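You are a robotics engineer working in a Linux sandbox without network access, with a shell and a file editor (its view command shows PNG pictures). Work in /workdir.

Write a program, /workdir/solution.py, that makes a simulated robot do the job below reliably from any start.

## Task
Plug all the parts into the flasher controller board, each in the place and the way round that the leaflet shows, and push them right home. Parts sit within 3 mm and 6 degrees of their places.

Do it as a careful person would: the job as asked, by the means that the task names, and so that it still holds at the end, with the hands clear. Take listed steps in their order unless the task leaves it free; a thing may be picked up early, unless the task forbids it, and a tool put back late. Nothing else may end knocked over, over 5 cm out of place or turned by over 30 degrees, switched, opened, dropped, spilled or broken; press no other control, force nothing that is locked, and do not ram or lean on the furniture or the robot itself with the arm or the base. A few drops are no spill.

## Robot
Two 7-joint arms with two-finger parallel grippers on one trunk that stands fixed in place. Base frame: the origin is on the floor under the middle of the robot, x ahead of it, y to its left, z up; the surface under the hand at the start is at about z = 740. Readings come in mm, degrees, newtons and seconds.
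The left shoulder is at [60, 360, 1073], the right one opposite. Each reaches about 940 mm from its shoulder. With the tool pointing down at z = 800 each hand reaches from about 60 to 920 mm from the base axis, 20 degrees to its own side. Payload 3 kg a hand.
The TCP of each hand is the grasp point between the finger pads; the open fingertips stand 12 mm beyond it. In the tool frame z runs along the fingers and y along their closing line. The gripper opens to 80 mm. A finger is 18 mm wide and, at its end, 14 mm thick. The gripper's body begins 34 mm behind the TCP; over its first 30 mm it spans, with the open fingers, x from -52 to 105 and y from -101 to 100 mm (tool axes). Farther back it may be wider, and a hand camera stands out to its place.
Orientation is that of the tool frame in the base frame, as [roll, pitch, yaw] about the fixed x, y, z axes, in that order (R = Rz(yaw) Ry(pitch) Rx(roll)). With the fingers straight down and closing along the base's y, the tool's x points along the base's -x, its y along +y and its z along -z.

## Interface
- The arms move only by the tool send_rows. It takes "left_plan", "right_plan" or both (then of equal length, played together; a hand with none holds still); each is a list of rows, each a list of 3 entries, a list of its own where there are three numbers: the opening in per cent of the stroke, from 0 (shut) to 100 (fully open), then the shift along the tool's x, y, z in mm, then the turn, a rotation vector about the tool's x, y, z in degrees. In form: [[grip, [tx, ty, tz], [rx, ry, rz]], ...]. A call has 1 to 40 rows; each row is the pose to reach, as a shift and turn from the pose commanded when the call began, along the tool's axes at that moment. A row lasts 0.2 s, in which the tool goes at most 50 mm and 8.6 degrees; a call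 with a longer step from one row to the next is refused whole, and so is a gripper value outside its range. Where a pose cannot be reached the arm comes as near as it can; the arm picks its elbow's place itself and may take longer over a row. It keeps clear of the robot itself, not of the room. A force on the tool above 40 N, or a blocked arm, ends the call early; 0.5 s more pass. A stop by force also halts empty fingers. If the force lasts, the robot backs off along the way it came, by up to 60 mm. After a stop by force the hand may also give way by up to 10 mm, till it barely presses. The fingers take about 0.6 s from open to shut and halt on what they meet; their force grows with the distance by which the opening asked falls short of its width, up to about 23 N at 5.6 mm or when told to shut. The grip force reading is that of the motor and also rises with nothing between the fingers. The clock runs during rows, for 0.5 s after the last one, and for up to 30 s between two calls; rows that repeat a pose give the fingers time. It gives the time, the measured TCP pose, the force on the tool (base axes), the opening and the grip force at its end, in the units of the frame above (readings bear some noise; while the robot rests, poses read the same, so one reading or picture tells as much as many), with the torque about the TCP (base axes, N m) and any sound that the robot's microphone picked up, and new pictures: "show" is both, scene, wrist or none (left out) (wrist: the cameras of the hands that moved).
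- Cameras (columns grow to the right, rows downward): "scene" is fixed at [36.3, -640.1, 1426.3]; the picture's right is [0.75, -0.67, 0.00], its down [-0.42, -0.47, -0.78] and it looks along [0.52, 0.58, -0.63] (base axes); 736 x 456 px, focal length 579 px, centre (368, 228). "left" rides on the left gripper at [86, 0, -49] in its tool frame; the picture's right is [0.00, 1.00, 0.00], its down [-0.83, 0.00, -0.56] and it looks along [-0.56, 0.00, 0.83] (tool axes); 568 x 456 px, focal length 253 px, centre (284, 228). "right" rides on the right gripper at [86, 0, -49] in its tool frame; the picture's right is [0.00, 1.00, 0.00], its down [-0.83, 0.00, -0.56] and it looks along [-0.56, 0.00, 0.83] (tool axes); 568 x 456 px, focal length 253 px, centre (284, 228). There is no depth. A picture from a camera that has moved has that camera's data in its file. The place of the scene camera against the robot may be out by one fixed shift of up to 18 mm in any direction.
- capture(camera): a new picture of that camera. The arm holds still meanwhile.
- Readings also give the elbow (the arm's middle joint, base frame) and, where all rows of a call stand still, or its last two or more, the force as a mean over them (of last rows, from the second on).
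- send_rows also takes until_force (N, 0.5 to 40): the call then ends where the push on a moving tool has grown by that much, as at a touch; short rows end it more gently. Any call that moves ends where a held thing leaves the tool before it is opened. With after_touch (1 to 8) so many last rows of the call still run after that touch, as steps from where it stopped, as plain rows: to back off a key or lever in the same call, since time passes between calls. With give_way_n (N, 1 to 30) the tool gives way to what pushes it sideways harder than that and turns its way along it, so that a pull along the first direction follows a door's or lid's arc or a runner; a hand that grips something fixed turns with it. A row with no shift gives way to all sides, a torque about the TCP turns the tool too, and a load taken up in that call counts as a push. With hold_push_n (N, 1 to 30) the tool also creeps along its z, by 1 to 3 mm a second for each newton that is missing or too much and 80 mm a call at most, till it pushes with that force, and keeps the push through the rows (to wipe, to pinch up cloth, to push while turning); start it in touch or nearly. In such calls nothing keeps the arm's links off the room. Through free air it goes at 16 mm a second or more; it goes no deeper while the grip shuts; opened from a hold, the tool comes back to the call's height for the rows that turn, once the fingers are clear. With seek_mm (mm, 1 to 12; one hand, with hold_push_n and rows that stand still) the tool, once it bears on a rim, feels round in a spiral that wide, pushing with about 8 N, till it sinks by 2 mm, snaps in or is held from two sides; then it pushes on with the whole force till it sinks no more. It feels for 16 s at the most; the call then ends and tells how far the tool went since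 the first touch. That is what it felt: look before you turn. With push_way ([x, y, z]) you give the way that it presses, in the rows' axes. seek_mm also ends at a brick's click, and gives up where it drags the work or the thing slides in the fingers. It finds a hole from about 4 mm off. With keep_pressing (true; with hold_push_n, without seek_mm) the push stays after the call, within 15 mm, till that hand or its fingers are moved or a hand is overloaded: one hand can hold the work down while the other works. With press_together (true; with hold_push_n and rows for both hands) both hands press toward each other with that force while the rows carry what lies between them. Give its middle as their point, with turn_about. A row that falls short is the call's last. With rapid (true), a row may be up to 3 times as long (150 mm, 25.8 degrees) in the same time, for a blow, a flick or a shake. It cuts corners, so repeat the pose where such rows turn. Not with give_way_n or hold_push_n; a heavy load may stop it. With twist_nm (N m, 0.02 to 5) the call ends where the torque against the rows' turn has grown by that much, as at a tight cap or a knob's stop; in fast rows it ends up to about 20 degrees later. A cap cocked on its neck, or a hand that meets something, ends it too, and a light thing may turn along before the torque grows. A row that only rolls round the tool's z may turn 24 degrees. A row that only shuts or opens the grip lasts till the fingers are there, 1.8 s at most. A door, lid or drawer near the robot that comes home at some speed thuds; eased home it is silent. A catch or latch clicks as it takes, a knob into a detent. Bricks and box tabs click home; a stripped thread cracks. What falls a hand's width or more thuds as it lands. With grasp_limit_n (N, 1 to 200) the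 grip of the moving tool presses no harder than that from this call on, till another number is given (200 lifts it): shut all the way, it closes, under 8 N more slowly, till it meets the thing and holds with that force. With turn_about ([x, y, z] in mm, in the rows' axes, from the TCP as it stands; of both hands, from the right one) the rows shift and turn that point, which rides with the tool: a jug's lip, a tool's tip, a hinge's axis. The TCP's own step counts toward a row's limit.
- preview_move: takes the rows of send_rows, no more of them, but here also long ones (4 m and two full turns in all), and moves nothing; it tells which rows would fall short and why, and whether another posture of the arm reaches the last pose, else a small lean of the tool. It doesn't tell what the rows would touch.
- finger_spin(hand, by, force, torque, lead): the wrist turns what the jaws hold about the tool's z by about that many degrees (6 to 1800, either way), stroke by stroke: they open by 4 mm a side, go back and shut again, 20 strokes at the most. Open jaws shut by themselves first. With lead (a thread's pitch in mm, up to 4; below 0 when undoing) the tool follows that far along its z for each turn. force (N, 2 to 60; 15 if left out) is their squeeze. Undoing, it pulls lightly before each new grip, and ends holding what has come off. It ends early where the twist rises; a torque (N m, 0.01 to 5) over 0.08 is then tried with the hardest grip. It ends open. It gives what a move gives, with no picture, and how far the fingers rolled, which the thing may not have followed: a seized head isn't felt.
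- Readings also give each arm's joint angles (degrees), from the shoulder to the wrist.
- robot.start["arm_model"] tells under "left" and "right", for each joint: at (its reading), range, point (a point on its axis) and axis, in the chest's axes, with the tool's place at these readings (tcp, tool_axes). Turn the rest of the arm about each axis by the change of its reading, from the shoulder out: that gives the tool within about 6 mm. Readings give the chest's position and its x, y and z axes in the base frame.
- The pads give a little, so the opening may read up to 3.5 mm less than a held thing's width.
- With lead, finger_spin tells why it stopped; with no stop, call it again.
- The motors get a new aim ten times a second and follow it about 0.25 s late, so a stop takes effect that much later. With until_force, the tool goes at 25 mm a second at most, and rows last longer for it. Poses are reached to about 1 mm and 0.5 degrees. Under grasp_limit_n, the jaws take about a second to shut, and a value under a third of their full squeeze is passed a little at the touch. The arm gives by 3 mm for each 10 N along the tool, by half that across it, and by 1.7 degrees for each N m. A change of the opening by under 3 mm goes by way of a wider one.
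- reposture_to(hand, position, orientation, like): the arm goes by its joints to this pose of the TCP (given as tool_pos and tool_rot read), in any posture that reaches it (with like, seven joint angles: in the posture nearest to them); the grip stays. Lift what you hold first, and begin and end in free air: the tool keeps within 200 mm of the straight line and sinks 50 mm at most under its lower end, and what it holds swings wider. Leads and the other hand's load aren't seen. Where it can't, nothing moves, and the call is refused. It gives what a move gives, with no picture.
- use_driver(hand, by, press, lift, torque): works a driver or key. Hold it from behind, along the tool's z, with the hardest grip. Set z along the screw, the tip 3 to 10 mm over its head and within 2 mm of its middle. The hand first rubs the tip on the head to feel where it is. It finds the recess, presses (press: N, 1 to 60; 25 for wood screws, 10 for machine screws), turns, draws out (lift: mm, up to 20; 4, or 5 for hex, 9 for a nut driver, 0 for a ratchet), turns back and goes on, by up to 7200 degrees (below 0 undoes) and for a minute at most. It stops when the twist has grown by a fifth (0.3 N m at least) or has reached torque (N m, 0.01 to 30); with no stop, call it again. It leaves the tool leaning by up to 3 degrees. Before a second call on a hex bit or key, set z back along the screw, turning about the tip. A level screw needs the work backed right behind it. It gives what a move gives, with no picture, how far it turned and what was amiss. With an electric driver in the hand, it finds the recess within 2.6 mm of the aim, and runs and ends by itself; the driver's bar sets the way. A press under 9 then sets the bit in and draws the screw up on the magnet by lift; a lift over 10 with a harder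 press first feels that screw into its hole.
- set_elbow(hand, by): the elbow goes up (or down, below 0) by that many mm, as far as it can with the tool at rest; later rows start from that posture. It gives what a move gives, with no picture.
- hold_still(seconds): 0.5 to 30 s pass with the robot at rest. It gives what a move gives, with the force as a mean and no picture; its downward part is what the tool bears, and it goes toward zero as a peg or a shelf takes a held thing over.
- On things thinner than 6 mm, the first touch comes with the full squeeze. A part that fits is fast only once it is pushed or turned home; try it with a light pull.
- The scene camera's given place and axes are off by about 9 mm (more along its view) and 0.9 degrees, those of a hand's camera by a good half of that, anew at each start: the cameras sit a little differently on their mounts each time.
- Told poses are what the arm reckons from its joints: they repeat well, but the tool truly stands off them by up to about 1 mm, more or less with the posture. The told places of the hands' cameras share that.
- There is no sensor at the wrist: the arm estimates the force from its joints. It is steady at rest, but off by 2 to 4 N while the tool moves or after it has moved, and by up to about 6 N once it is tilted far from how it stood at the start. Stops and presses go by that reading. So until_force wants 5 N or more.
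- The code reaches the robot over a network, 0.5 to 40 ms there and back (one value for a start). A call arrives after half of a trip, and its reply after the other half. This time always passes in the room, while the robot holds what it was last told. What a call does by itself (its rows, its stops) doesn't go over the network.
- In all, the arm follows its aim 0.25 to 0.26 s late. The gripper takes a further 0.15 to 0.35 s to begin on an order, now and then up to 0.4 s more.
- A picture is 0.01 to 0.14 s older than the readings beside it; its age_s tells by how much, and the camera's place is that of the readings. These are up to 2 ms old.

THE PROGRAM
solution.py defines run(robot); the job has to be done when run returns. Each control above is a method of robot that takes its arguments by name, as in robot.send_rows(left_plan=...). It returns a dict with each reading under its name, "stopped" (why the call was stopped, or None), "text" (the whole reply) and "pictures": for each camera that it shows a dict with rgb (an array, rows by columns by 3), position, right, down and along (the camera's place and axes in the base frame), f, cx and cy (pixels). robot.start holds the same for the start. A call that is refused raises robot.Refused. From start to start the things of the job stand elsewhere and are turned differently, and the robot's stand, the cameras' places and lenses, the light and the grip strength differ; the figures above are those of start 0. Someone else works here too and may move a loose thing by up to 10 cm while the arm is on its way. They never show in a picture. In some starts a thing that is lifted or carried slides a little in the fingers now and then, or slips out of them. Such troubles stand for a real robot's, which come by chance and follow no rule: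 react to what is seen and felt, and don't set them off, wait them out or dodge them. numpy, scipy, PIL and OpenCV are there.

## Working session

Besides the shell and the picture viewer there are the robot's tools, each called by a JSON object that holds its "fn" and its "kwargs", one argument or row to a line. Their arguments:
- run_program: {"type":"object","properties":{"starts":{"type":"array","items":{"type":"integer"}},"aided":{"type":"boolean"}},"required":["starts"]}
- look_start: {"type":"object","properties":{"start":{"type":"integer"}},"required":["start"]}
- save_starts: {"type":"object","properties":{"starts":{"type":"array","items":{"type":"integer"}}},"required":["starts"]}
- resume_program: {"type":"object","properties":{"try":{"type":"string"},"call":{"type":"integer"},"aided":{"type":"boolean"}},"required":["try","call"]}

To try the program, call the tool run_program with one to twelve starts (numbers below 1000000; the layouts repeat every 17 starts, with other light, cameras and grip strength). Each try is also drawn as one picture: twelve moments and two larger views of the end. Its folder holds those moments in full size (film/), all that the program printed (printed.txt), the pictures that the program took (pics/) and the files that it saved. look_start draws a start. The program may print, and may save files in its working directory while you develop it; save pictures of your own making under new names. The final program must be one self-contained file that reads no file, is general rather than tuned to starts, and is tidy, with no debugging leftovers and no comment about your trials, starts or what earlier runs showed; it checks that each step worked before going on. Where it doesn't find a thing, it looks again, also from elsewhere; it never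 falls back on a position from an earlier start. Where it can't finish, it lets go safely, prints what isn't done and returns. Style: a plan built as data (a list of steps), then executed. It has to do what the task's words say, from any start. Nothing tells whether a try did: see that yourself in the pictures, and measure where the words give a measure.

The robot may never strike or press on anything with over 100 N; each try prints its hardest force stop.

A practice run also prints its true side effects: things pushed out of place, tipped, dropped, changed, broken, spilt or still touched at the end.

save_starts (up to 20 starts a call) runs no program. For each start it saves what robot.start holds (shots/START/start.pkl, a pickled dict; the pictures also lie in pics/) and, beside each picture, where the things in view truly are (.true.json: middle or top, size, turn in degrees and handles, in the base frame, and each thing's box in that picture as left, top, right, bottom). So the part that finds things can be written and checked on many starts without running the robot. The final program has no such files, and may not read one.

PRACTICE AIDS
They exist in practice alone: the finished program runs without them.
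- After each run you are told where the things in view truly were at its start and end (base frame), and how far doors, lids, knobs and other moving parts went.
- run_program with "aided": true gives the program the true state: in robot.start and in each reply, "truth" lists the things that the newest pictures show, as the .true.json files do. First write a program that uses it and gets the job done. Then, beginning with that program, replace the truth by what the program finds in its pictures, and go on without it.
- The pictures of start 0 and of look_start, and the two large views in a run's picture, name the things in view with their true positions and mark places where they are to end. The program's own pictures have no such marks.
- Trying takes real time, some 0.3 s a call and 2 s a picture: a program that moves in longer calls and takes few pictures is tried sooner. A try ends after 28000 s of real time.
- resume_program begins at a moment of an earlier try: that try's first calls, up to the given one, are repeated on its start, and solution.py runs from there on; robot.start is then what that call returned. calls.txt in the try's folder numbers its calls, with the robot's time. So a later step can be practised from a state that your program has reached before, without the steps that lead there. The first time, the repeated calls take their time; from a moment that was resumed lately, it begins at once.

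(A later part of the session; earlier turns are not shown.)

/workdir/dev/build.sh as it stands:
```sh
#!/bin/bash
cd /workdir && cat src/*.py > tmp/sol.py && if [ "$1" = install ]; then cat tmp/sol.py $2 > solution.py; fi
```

{"fn": "run_program", "kwargs": {
  "starts": [3011,3012,3013,3014,3015,3017,3020,3023],
  "aided": true
}}

```text
start 3011: the program ran to its end; ended at 1100 s after 594 calls; force stops 0; side effects: none; picture: runs/028_start3011/film.png
truly, at the start (base frame, mm): relay middle [673.0, 92.0, 758.0], turned -74.0 degrees; red fuse middle [490.0, 374.0, 742.0], turned 179.0 degrees; green terminal plug middle [425.0, 281.0, 751.0], turned -39.0 degrees; relay middle [422.0, 44.0, 758.0], turned -85.0 degrees; yellow fuse middle [352.0, 8.0, 742.0], turned 38.0 degrees; green terminal plug middle [647.0, 216.0, 751.0], turned -79.0 degrees; relay middle [343.0, 137.0, 758.0], turned -111.0 degrees; blue fuse middle [649.0, 404.0, 742.0], turned 63.0 degrees; green terminal plug middle [568.0, -15.0, 751.0], turned -80.0 degrees; orange terminal plug middle [649.0, -193.0, 751.0], turned 3.0 degrees; timer card middle [575.0, -122.0, 769.0], turned -90.0 degrees; buzzer middle [643.0, 145.0, 752.0], turned -156.0 degrees; black knob middle [647.0, -28.0, 749.0], turned -58.0 degrees; parts holder middle [532.0, 316.0, 748.0], turned -87.0 degrees; parts holder middle [534.0, -99.0, 748.0], turned -90.0 degrees; yellow lead middle [473.0, -363.0, 742.0]
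truly, at the end (base frame, mm): relay middle [535.0, 210.0, 786.0], turned -90.0 degrees; red fuse middle [493.0, 210.0, 779.0], turned 90.0 degrees; green terminal plug middle [577.0, 210.0, 779.0], turned -90.0 degrees; relay middle [535.0, 168.0, 786.0], turned -90.0 degrees; yellow fuse middle [493.0, 168.0, 779.0], turned 90.0 degrees; green terminal plug middle [578.0, 126.0, 780.0], turned -90.0 degrees; relay middle [535.0, 126.0, 786.0], turned -90.0 degrees; blue fuse middle [493.0, 126.0, 781.0], turned 90.0 degrees; green terminal plug middle [577.0, 168.0, 779.0], turned -90.0 degrees; orange terminal plug middle [577.0, 32.0, 779.0], turned -90.0 degrees; timer card middle [536.0, 58.0, 789.0], turned -90.0 degrees; buzzer middle [495.0, 80.0, 780.0], turned -90.0 degrees; black knob middle [495.0, 28.0, 783.0], turned -60.0 degrees; parts holder middle [532.0, 316.0, 748.0], turned -87.0 degrees; parts holder middle [534.0, -99.0, 748.0], turned -90.0 degrees; yellow lead middle [473.0, -363.0, 742.0]
orange plug into 12 V IN: dropped for practice
green plug into LAMP 1: dropped for practice
green plug into LAMP 1: the fingers met something
green plug into LAMP 1: the fingers met something
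green plug into LAMP 1: the fingers met something
green plug into LAMP 1: the fingers met something
green plug into LAMP 1: the left arm was held up: stopped in row 2 (left hand): the held t
green plug into LAMP 1: it isn't where it was
green plug into LAMP 3: dropped for practice
timer card into TIMER: dropped for practice
relay into RELAY 2: dropped for practice
knob into RATE: dropped for practice
blue fuse into FUSE 3: dropped for practice
red fuse into FUSE 1: dropped for practice
All the parts are plugged in.

start 3012: the program ran to its end; ended at 950 s after 466 calls; force stops 0; side effects: fc relay0 on the floor; picture: runs/028_start3012/film.png
truly, at the start (base frame, mm): relay middle [572.0, 69.0, 748.0], turned 83.0 degrees; red fuse middle [836.0, -46.0, 742.0], turned -16.0 degrees; green terminal plug middle [486.0, 127.0, 751.0], turned 90.0 degrees; relay middle [894.0, 117.0, 758.0], turned -12.0 degrees; yellow fuse middle [808.0, -92.0, 742.0], turned -81.0 degrees; green terminal plug middle [568.0, -24.0, 751.0], turned 160.0 degrees; relay middle [552.0, -80.0, 758.0], turned -96.0 degrees; blue fuse middle [554.0, -134.0, 742.0], turned 62.0 degrees; green terminal plug middle [799.0, -342.0, 751.0], turned 98.0 degrees; orange terminal plug middle [706.0, -408.0, 751.0], turned 75.0 degrees; timer card middle [715.0, -303.0, 769.0], turned -86.0 degrees; buzzer middle [621.0, -409.0, 752.0], turned -123.0 degrees; black knob middle [498.0, -395.0, 749.0], turned -122.0 degrees; parts holder middle [672.0, -283.0, 748.0], turned -86.0 degrees; blue lead middle [523.0, -562.0, 742.0]; parts holder middle [683.0, 132.0, 748.0], turned -90.0 degrees
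truly, at the end (base frame, mm): red fuse middle [836.0, -46.0, 742.0], turned -16.0 degrees; green terminal plug middle [727.0, -32.0, 780.0], turned -90.0 degrees; relay middle [685.0, -32.0, 786.0], turned -90.0 degrees; yellow fuse middle [808.0, -92.0, 742.0], turned -81.0 degrees; green terminal plug middle [727.0, 10.0, 779.0], turned -90.0 degrees; relay middle [685.0, 10.0, 786.0], turned -90.0 degrees; blue fuse middle [554.0, -134.0, 742.0], turned 62.0 degrees; green terminal plug middle [727.0, -74.0, 779.0], turned -90.0 degrees; orange terminal plug middle [727.0, -168.0, 779.0], turned -90.0 degrees; timer card middle [686.0, -142.0, 789.0], turned -90.0 degrees; buzzer middle [621.0, -409.0, 752.0], turned -123.0 degrees; black knob middle [498.0, -395.0, 749.0], turned -122.0 degrees; parts holder middle [683.0, 132.0, 748.0], turned -90.0 degrees; parts holder middle [671.0, -296.0, 748.0], turned -88.0 degrees; leaflet middle [977.0, -126.0, 873.0], turned -94.0 degrees; blue lead middle [523.0, -562.0, 742.0]
green plug into LAMP 2: it isn't where it was
green plug into LAMP 2: dropped for practice
green plug into LAMP 3: dropped for practice
timer card into TIMER: dropped for practice
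timer card into TIMER: there is no room for the fingers
timer card into TIMER: it isn't where it was
relay into RELAY 2: dropped for practice
relay into RELAY 3: the part is nowhere to be seen

start 3013: the program ran to its end; ended at 1229 s after 640 calls; force stops 0; side effects: none; picture: runs/028_start3013/film.png
truly, at the start (base frame, mm): relay middle [736.0, 175.0, 758.0], turned 56.0 degrees; red fuse middle [420.0, 192.0, 742.0], turned 5.0 degrees; green terminal plug middle [593.0, 362.0, 760.0], turned -89.0 degrees; relay middle [723.0, 357.0, 758.0], turned -176.0 degrees; yellow fuse middle [432.0, -52.0, 742.0], turned 60.0 degrees; green terminal plug middle [637.0, 317.0, 760.0], turned 1.0 degrees; relay middle [480.0, 137.0, 748.0], turned 91.0 degrees; blue fuse middle [454.0, 346.0, 742.0], turned 94.0 degrees; green terminal plug middle [718.0, -84.0, 751.0], turned -131.0 degrees; orange terminal plug middle [456.0, -118.0, 751.0], turned -170.0 degrees; timer card middle [656.0, -132.0, 769.0], turned -87.0 degrees; buzzer middle [715.0, 3.0, 752.0], turned 162.0 degrees; black knob middle [405.0, 77.0, 749.0], turned 93.0 degrees; parts holder middle [614.0, -111.0, 748.0], turned -87.0 degrees; parts holder middle [593.0, 339.0, 748.0], turned -89.0 degrees; yellow lead middle [523.0, -363.0, 742.0]
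truly, at the end (base frame, mm): relay middle [585.0, 210.0, 786.0], turned -90.0 degrees; red fuse middle [543.0, 210.0, 779.0], turned -90.0 degrees; green terminal plug middle [627.0, 210.0, 779.0], turned -90.0 degrees; relay middle [585.0, 168.0, 786.0], turned -91.0 degrees; yellow fuse middle [543.0, 168.0, 779.0], turned 90.0 degrees; green terminal plug middle [627.0, 168.0, 779.0], turned -90.0 degrees; relay middle [585.0, 126.0, 786.0], turned -90.0 degrees; blue fuse middle [543.0, 126.0, 779.0], turned 90.0 degrees; green terminal plug middle [627.0, 126.0, 779.0], turned -90.0 degrees; orange terminal plug middle [627.0, 32.0, 779.0], turned -90.0 degrees; timer card middle [585.0, 59.0, 790.0], turned -91.0 degrees; buzzer middle [545.0, 80.0, 780.0], turned 89.0 degrees; black knob middle [545.0, 28.0, 783.0], turned 92.0 degrees; parts holder middle [614.0, -111.0, 748.0], turned -87.0 degrees; parts holder middle [593.0, 339.0, 748.0], turned -89.0 degrees; leaflet middle [893.0, 43.0, 873.0], turned -83.0 degrees
orange plug into 12 V IN: dropped for practice
green plug into LAMP 1: dropped for practice
green plug into LAMP 2: dropped for practice
green plug into LAMP 3: dropped for practice
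green plug into LAMP 3: the left arm was held up: stopped in row 14 (left hand): the held 
timer card into TIMER: dropped for practice
relay into RELAY 1: dropped for practice
relay into RELAY 2: the left arm was held up: stopped in row 2 (left hand): the held thing
relay into RELAY 3: dropped for practice
blue fuse into FUSE 3: dropped for practice
red fuse into FUSE 1: dropped for practice
All the parts are plugged in.

start 3014: the program ran to its end; ended at 1055 s after 555 calls; force stops 0; side effects: none; picture: runs/028_start3014/film.png
truly, at the start (base frame, mm): relay middle [464.0, 98.0, 758.0], turned 25.0 degrees; red fuse middle [405.0, 89.0, 742.0], turned 163.0 degrees; green terminal plug middle [745.0, 285.0, 751.0], turned -47.0 degrees; relay middle [675.0, 166.0, 758.0], turned 171.0 degrees; yellow fuse middle [581.0, -128.0, 742.0], turned 72.0 degrees; green terminal plug middle [728.0, 47.0, 751.0], turned -81.0 degrees; relay middle [422.0, 30.0, 758.0], turned -52.0 degrees; blue fuse middle [419.0, 276.0, 742.0], turned 124.0 degrees; green terminal plug middle [712.0, -56.0, 751.0], turned 31.0 degrees; orange terminal plug middle [682.0, -223.0, 751.0], turned 84.0 degrees; timer card middle [625.0, -215.0, 769.0], turned -90.0 degrees; buzzer middle [423.0, -85.0, 752.0], turned 89.0 degrees; black knob middle [636.0, -310.0, 749.0], turned 18.0 degrees; parts holder middle [583.0, -192.0, 748.0], turned -90.0 degrees; parts holder middle [583.0, 232.0, 748.0], turned -90.0 degrees; yellow lead middle [523.0, -463.0, 742.0]
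truly, at the end (base frame, mm): relay middle [585.0, 68.0, 786.0], turned -90.0 degrees; red fuse middle [543.0, 110.0, 779.0], turned 90.0 degrees; green terminal plug middle [627.0, 26.0, 779.0], turned -90.0 degrees; relay middle [585.0, 110.0, 786.0], turned -89.0 degrees; yellow fuse middle [543.0, 68.0, 779.0], turned 90.0 degrees; green terminal plug middle [627.0, 110.0, 780.0], turned -90.0 degrees; relay middle [585.0, 26.0, 786.0], turned -90.0 degrees; blue fuse middle [543.0, 26.0, 779.0], turned 90.0 degrees; green terminal plug middle [627.0, 68.0, 779.0], turned -90.0 degrees; orange terminal plug middle [627.0, -68.0, 779.0], turned -90.0 degrees; timer card middle [585.0, -42.0, 789.0], turned -90.0 degrees; buzzer middle [545.0, -20.0, 780.0], turned 91.0 degrees; black knob middle [545.0, -72.0, 783.0], turned -92.0 degrees; parts holder middle [583.0, -192.0, 748.0], turned -90.0 degrees; parts holder middle [583.0, 232.0, 748.0], turned -90.0 degrees; yellow lead middle [523.0, -463.0, 742.0]
orange plug into 12 V IN: dropped for practice
green plug into LAMP 1: dropped for practice
green plug into LAMP 3: dropped for practice
timer card into TIMER: dropped for practice
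relay into RELAY 2: dropped for practice
knob into RATE: dropped for practice
buzzer into BUZZER: dropped for practice
blue fuse into FUSE 3: dropped for practice
All the parts are plugged in.

start 3015: the program ran to its end; ended at 1363 s after 706 calls; force stops 0; side effects: none; picture: runs/028_start3015/film.png
truly, at the start (base frame, mm): relay middle [383.0, 105.0, 758.0], turned -31.0 degrees; red fuse middle [637.0, 237.0, 742.0], turned -79.0 degrees; green terminal plug middle [375.0, 303.0, 751.0], turned -158.0 degrees; relay middle [669.0, 184.0, 758.0], turned 143.0 degrees; yellow fuse middle [535.0, -193.0, 742.0], turned 16.0 degrees; green terminal plug middle [551.0, 262.0, 751.0], turned 139.0 degrees; relay middle [667.0, 75.0, 758.0], turned -17.0 degrees; blue fuse middle [405.0, 57.0, 742.0], turned 85.0 degrees; green terminal plug middle [430.0, -24.0, 751.0], turned 95.0 degrees; orange terminal plug middle [664.0, -204.0, 751.0], turned -124.0 degrees; timer card middle [575.0, -115.0, 769.0], turned -90.0 degrees; buzzer middle [664.0, 22.0, 752.0], turned -10.0 degrees; black knob middle [340.0, 60.0, 749.0], turned 4.0 degrees; parts holder middle [533.0, 332.0, 748.0], turned -90.0 degrees; parts holder middle [533.0, -92.0, 748.0], turned -90.0 degrees; yellow lead middle [473.0, -363.0, 742.0]
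truly, at the end (base frame, mm): relay middle [535.0, 126.0, 786.0], turned -90.0 degrees; red fuse middle [493.0, 210.0, 779.0], turned 90.0 degrees; green terminal plug middle [577.0, 126.0, 779.0], turned -90.0 degrees; relay middle [535.0, 210.0, 786.0], turned -90.0 degrees; yellow fuse middle [493.0, 168.0, 779.0], turned 90.0 degrees; green terminal plug middle [577.0, 210.0, 780.0], turned -90.0 degrees; relay middle [535.0, 168.0, 786.0], turned -90.0 degrees; blue fuse middle [493.0, 126.0, 779.0], turned 90.0 degrees; green terminal plug middle [577.0, 168.0, 780.0], turned -90.0 degrees; orange terminal plug middle [577.0, 32.0, 779.0], turned -90.0 degrees; timer card middle [535.0, 58.0, 789.0], turned -90.0 degrees; buzzer middle [495.0, 80.0, 780.0], turned -88.0 degrees; black knob middle [495.0, 28.0, 783.0], turned 2.0 degrees; parts holder middle [533.0, 332.0, 748.0], turned -90.0 degrees; parts holder middle [533.0, -92.0, 748.0], turned -90.0 degrees; yellow lead middle [473.0, -363.0, 742.0]
green plug into LAMP 1: dropped for practice
timer card into TIMER: dropped for practice
timer card into TIMER: it isn't where it was
timer card into TIMER: the fingers shut to 6.0 mm
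timer card into TIMER: it doesn't lie as it did
knob into RATE: dropped for practice
buzzer into BUZZER: dropped for practice
buzzer into BUZZER: it isn't where it was
buzzer into BUZZER: it isn't where it was
buzzer into BUZZER: it isn't where it was
buzzer into BUZZER: it isn't where it was
buzzer into BUZZER: it takes too many moves
blue fuse into FUSE 3: dropped for practice
yellow fuse into FUSE 2: dropped for practice
All the parts are plugged in.

start 3017: the program ran to its end; ended at 1060 s after 574 calls; force stops 0; side effects: fc buzzer on the floor; picture: runs/028_start3017/film.png
truly, at the start (base frame, mm): relay middle [649.0, 250.0, 758.0], turned 135.0 degrees; red fuse middle [420.0, 247.0, 742.0], turned -31.0 degrees; green terminal plug middle [332.0, 335.0, 751.0], turned -109.0 degrees; relay middle [529.0, 395.0, 758.0], turned -42.0 degrees; yellow fuse middle [399.0, -108.0, 742.0], turned 130.0 degrees; green terminal plug middle [534.0, 260.0, 751.0], turned 179.0 degrees; relay middle [368.0, 201.0, 758.0], turned 8.0 degrees; blue fuse middle [655.0, 192.0, 742.0], turned -154.0 degrees; green terminal plug middle [674.0, -61.0, 751.0], turned -101.0 degrees; orange terminal plug middle [571.0, -159.0, 760.0], turned 98.0 degrees; timer card middle [612.0, -154.0, 769.0], turned -82.0 degrees; buzzer middle [421.0, 165.0, 752.0], turned 118.0 degrees; black knob middle [337.0, -16.0, 749.0], turned 175.0 degrees; parts holder middle [533.0, 332.0, 748.0], turned -90.0 degrees; parts holder middle [568.0, -137.0, 748.0], turned -82.0 degrees; leaflet middle [795.0, 179.0, 873.0], turned -93.0 degrees
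truly, at the end (base frame, mm): relay middle [535.0, 210.0, 786.0], turned -90.0 degrees; red fuse middle [420.0, 247.0, 742.0], turned -31.0 degrees; green terminal plug middle [577.0, 210.0, 779.0], turned -90.0 degrees; relay middle [535.0, 126.0, 786.0], turned -90.0 degrees; yellow fuse middle [399.0, -108.0, 742.0], turned 130.0 degrees; green terminal plug middle [577.0, 126.0, 779.0], turned -90.0 degrees; relay middle [535.0, 168.0, 786.0], turned -90.0 degrees; blue fuse middle [655.0, 192.0, 742.0], turned -154.0 degrees; green terminal plug middle [577.0, 168.0, 779.0], turned -90.0 degrees; orange terminal plug middle [577.0, 32.0, 779.0], turned -90.0 degrees; timer card middle [535.0, 58.0, 789.0], turned -90.0 degrees; buzzer middle [641.0, 227.0, 12.0], turned 62.0 degrees; black knob middle [495.0, 28.0, 783.0], turned 174.0 degrees; parts holder middle [568.0, -137.0, 748.0], turned -82.0 degrees; yellow lead middle [473.0, -363.0, 742.0]; yellow plug middle [495.0, -484.0, 746.0], turned 93.0 degrees
orange plug into 12 V IN: dropped for practice
green plug into LAMP 1: dropped for practice
green plug into LAMP 2: dropped for practice
green plug into LAMP 3: the left arm was held up: stopped in row 8 (left hand): the held t
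timer card into TIMER: dropped for practice
relay into RELAY 1: dropped for practice
relay into RELAY 3: dropped for practice
buzzer into BUZZER: dropped for practice
buzzer into BUZZER: the part is nowhere to be seen

start 3020: the program ran to its end; ended at 1271 s after 697 calls; force stops 1, the hardest at 40 N; side effects: none; picture: runs/028_start3020/film.png
truly, at the start (base frame, mm): relay middle [521.0, 189.0, 758.0], turned 119.0 degrees; red fuse middle [839.0, 310.0, 742.0], turned 163.0 degrees; green terminal plug middle [776.0, 253.0, 747.0], turned -99.0 degrees; relay middle [540.0, 1.0, 758.0], turned 11.0 degrees; yellow fuse middle [805.0, -32.0, 742.0], turned -144.0 degrees; green terminal plug middle [832.0, 200.0, 751.0], turned -13.0 degrees; relay middle [775.0, -151.0, 758.0], turned 36.0 degrees; blue fuse middle [577.0, 167.0, 742.0], turned 79.0 degrees; green terminal plug middle [750.0, -279.0, 751.0], turned -89.0 degrees; orange terminal plug middle [705.0, -277.0, 751.0], turned 65.0 degrees; timer card middle [709.0, -204.0, 769.0], turned -95.0 degrees; buzzer middle [518.0, -126.0, 752.0], turned -86.0 degrees; black knob middle [789.0, -209.0, 749.0], turned 71.0 degrees; parts holder middle [683.0, 232.0, 748.0], turned -90.0 degrees; parts holder middle [669.0, -177.0, 748.0], turned -95.0 degrees; blue lead middle [523.0, -462.0, 742.0]
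truly, at the end (base frame, mm): relay middle [685.0, 68.0, 786.0], turned -90.0 degrees; red fuse middle [643.0, 110.0, 779.0], turned 90.0 degrees; green terminal plug middle [727.0, 68.0, 779.0], turned -90.0 degrees; relay middle [685.0, 110.0, 786.0], turned -90.0 degrees; yellow fuse middle [643.0, 68.0, 779.0], turned 90.0 degrees; green terminal plug middle [727.0, 110.0, 779.0], turned -90.0 degrees; relay middle [685.0, 26.0, 786.0], turned -90.0 degrees; blue fuse middle [643.0, 26.0, 780.0], turned 90.0 degrees; green terminal plug middle [727.0, 26.0, 779.0], turned -91.0 degrees; orange terminal plug middle [727.0, -68.0, 779.0], turned -90.0 degrees; timer card middle [686.0, -42.0, 789.0], turned -90.0 degrees; buzzer middle [645.0, -20.0, 780.0], turned -87.0 degrees; black knob middle [645.0, -72.0, 783.0], turned 74.0 degrees; parts holder middle [683.0, 232.0, 748.0], turned -90.0 degrees; parts holder middle [669.0, -177.0, 748.0], turned -95.0 degrees; blue lead middle [523.0, -462.0, 742.0]
orange plug into 12 V IN: dropped for practice
green plug into LAMP 2: dropped for practice
green plug into LAMP 3: dropped for practice
timer card into TIMER: dropped for practice
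relay into RELAY 2: dropped for practice
buzzer into BUZZER: dropped for practice
blue fuse into FUSE 3: dropped for practice
red fuse into FUSE 1: dropped for practice
All the parts are plugged in.

start 3023: the program ran to its end; ended at 1067 s after 540 calls; force stops 0; side effects: none; picture: runs/028_start3023/film.png
truly, at the start (base frame, mm): relay middle [456.0, 5.0, 758.0], turned -103.0 degrees; red fuse middle [504.0, -83.0, 742.0], turned -94.0 degrees; green terminal plug middle [484.0, 257.0, 751.0], turned -110.0 degrees; relay middle [504.0, 55.0, 758.0], turned 78.0 degrees; yellow fuse middle [495.0, -186.0, 742.0], turned -89.0 degrees; green terminal plug middle [734.0, 197.0, 747.0], turned 84.0 degrees; relay middle [772.0, -35.0, 758.0], turned -25.0 degrees; blue fuse middle [755.0, 142.0, 742.0], turned 128.0 degrees; green terminal plug middle [726.0, -268.0, 751.0], turned 68.0 degrees; orange terminal plug middle [622.0, -270.0, 760.0], turned 83.0 degrees; timer card middle [664.0, -275.0, 769.0], turned -97.0 degrees; buzzer middle [760.0, -121.0, 752.0], turned -132.0 degrees; black knob middle [626.0, -345.0, 749.0], turned -36.0 degrees; parts holder middle [633.0, 182.0, 748.0], turned -90.0 degrees; parts holder middle [625.0, -248.0, 748.0], turned -97.0 degrees; blue lead middle [473.0, -512.0, 742.0]
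truly, at the end (base frame, mm): relay middle [635.0, -24.0, 786.0], turned -90.0 degrees; red fuse middle [593.0, 60.0, 779.0], turned 90.0 degrees; green terminal plug middle [677.0, 60.0, 780.0], turned -90.0 degrees; relay middle [635.0, 60.0, 786.0], turned -90.0 degrees; yellow fuse middle [593.0, 18.0, 779.0], turned 90.0 degrees; green terminal plug middle [677.0, -24.0, 780.0], turned -90.0 degrees; relay middle [635.0, 18.0, 786.0], turned -90.0 degrees; blue fuse middle [593.0, -24.0, 779.0], turned 90.0 degrees; green terminal plug middle [677.0, 18.0, 780.0], turned -90.0 degrees; orange terminal plug middle [677.0, -118.0, 779.0], turned -90.0 degrees; timer card middle [636.0, -92.0, 789.0], turned -90.0 degrees; buzzer middle [595.0, -70.0, 780.0], turned -87.0 degrees; black knob middle [595.0, -122.0, 783.0], turned 127.0 degrees; parts holder middle [633.0, 182.0, 748.0], turned -90.0 degrees; parts holder middle [625.0, -248.0, 748.0], turned -96.0 degrees; blue lead middle [473.0, -512.0, 742.0]
green plug into LAMP 3: dropped for practice
timer card into TIMER: dropped for practice
timer card into TIMER: it isn't where it was
timer card into TIMER: it isn't where it was
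relay into RELAY 3: dropped for practice
knob into RATE: dropped for practice
yellow fuse into FUSE 2: dropped for practice
red fuse into FUSE 1: it isn't where it was
All the parts are plugged in.
```

```bash
cd /workdir; dev/build.sh install; cmp solution.py tmp/final_v11.py && echo same; awk 'length>120' solution.py | head; wc -l solution.py; ls runs | tail -12
```

```text
same
2398 solution.py
025_start5108
026_start5102
026_start5108
027_start5108
028_start3011
028_start3012
028_start3013
028_start3014
028_start3015
028_start3017
028_start3020
028_start3023
```

```bash
cd /workdir; tail -40 runs/028_start3011/log.txt 2>/dev/null | cut -c1-200
```

```text
[446]   look [ 0.2 -1.5  0.5] merit 0.82 lead 0.0 calls 1
[449]   blades 26 False calls 7 [-156.0]
[449] BUZZER [643. 145. 753.] up 1.0 l~(-34,-0|-15,0 w23+9)
[454]   look [-0.9  1.6  0.4] merit 1.06 lead 0.0 calls 1
[460]   held [ 0.1 -0.  -0.3] [ 0.  -0.3 -0. ] true [-1.1  0.   0.7]
[465]   look [ 0.  -0.7  0.6] merit 1.06 lead 0.0 calls 1
[467]   look [ 0.  -1.8  0.1] merit 1.00 lead 0.0 calls 1
[475]   look [ 0.7 -0.1  0.1] merit 0.79 lead 0.0 calls 1
[478]   blades 44 True calls 13 [-137.0]
[478] BUZZER [680.  60. 753.] up 1.0 l>(-16,-0|30,0 w23+9)
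[483]   look [-0.8  1.8  0.2] merit 1.06 lead 0.0 calls 1
[489]   held [0.3 0.  0. ] [-0.  -0.4  0. ] true [-1.4 -0.   1.1]
[492]   push True off [-1.1 -0.8  0.8] snap seek
[495]   seat True [-0.3  0.8  1.5  0.7  1.1 -0. ] merit 1.06 calls 1
[495] FUSE 3 [648. 404. 742.] up 0.0 l~(-27,-0|-270,0 w19+9)
[499]   look [ 0.2 -0.6  0.2] merit 0.95 lead 0.0 calls 1
[507]   DROP blue fuse [677. 355. 858.]
[507] !! blue fuse into FUSE 3: dropped for practice
[515]   looked 3 [677. 351.] doubts 0 missing [] last ('blue fuse', array([677., 350., 742.]), np.float64(1.01))
[515] FUSE 3 [677. 350. 742.] up 0.0 l>(-94,-30|-180,58 w19+9)
[519]   look [0.  0.7 0.2] merit 0.92 lead 0.0 calls 1
[526]   held [0.2 0.  0.1] [-0.   1.3  0. ] true [-1.2  0.3  1.2]
[528]   push True off [ 0.  -0.2  2.5] snap 
[531]   seat True [ 0.   0.4  0.  -0.3  0.  -0. ] merit 0.67 calls 1
[531] FUSE 2 [351.   8. 742.] up 0.0 r>(-232,-30|-180,58 w19+9)
[536]   look [0.8 0.3 0.3] merit 0.84 lead 0.0 calls 1
[543]   held [-0.6 -0.  -0.7] [ 0.1 -0.3 -0. ] true [0.8 0.5 1.9]
[546]   push True off [-2.9  0.  -0.8] snap seek
[549]   seat True [ 0.1  0.8 -0.  -0.5  0.  -0. ] merit 0.69 calls 1
[549] FUSE 1 [489. 374. 742.] up 0.0 l~(-91,-0|45,0 w19+9)
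[554]   look [ 0.3 -0.1  0.1] merit 0.94 lead 0.0 calls 1
[562]   DROP red fuse [419. 313. 804.]
[562] !! red fuse into FUSE 1: dropped for practice
[571]   looked 3 [422. 313.] doubts 0 missing [] last ('red fuse', array([422., 313., 742.]), np.float64(1.06))
[571] FUSE 1 [422. 313. 742.] up 0.0 r>(3,-30|-180,59 w19+9)
[576]   look [-0.9  0.1 -0.1] merit 0.99 lead 0.0 calls 1
[584]   held [-0.7 -0.  -0.9] [ 0.   0.6 -0. ] true [1.5 0.7 1.6]
[587]   push True off [-1.4 -0.  -1.1] snap seek
[590]   seat True [ 0.1  0.6  0.1 -0.4  0.  -0.2] merit 0.76 calls 1
[594] !! All the parts are plugged in.
```

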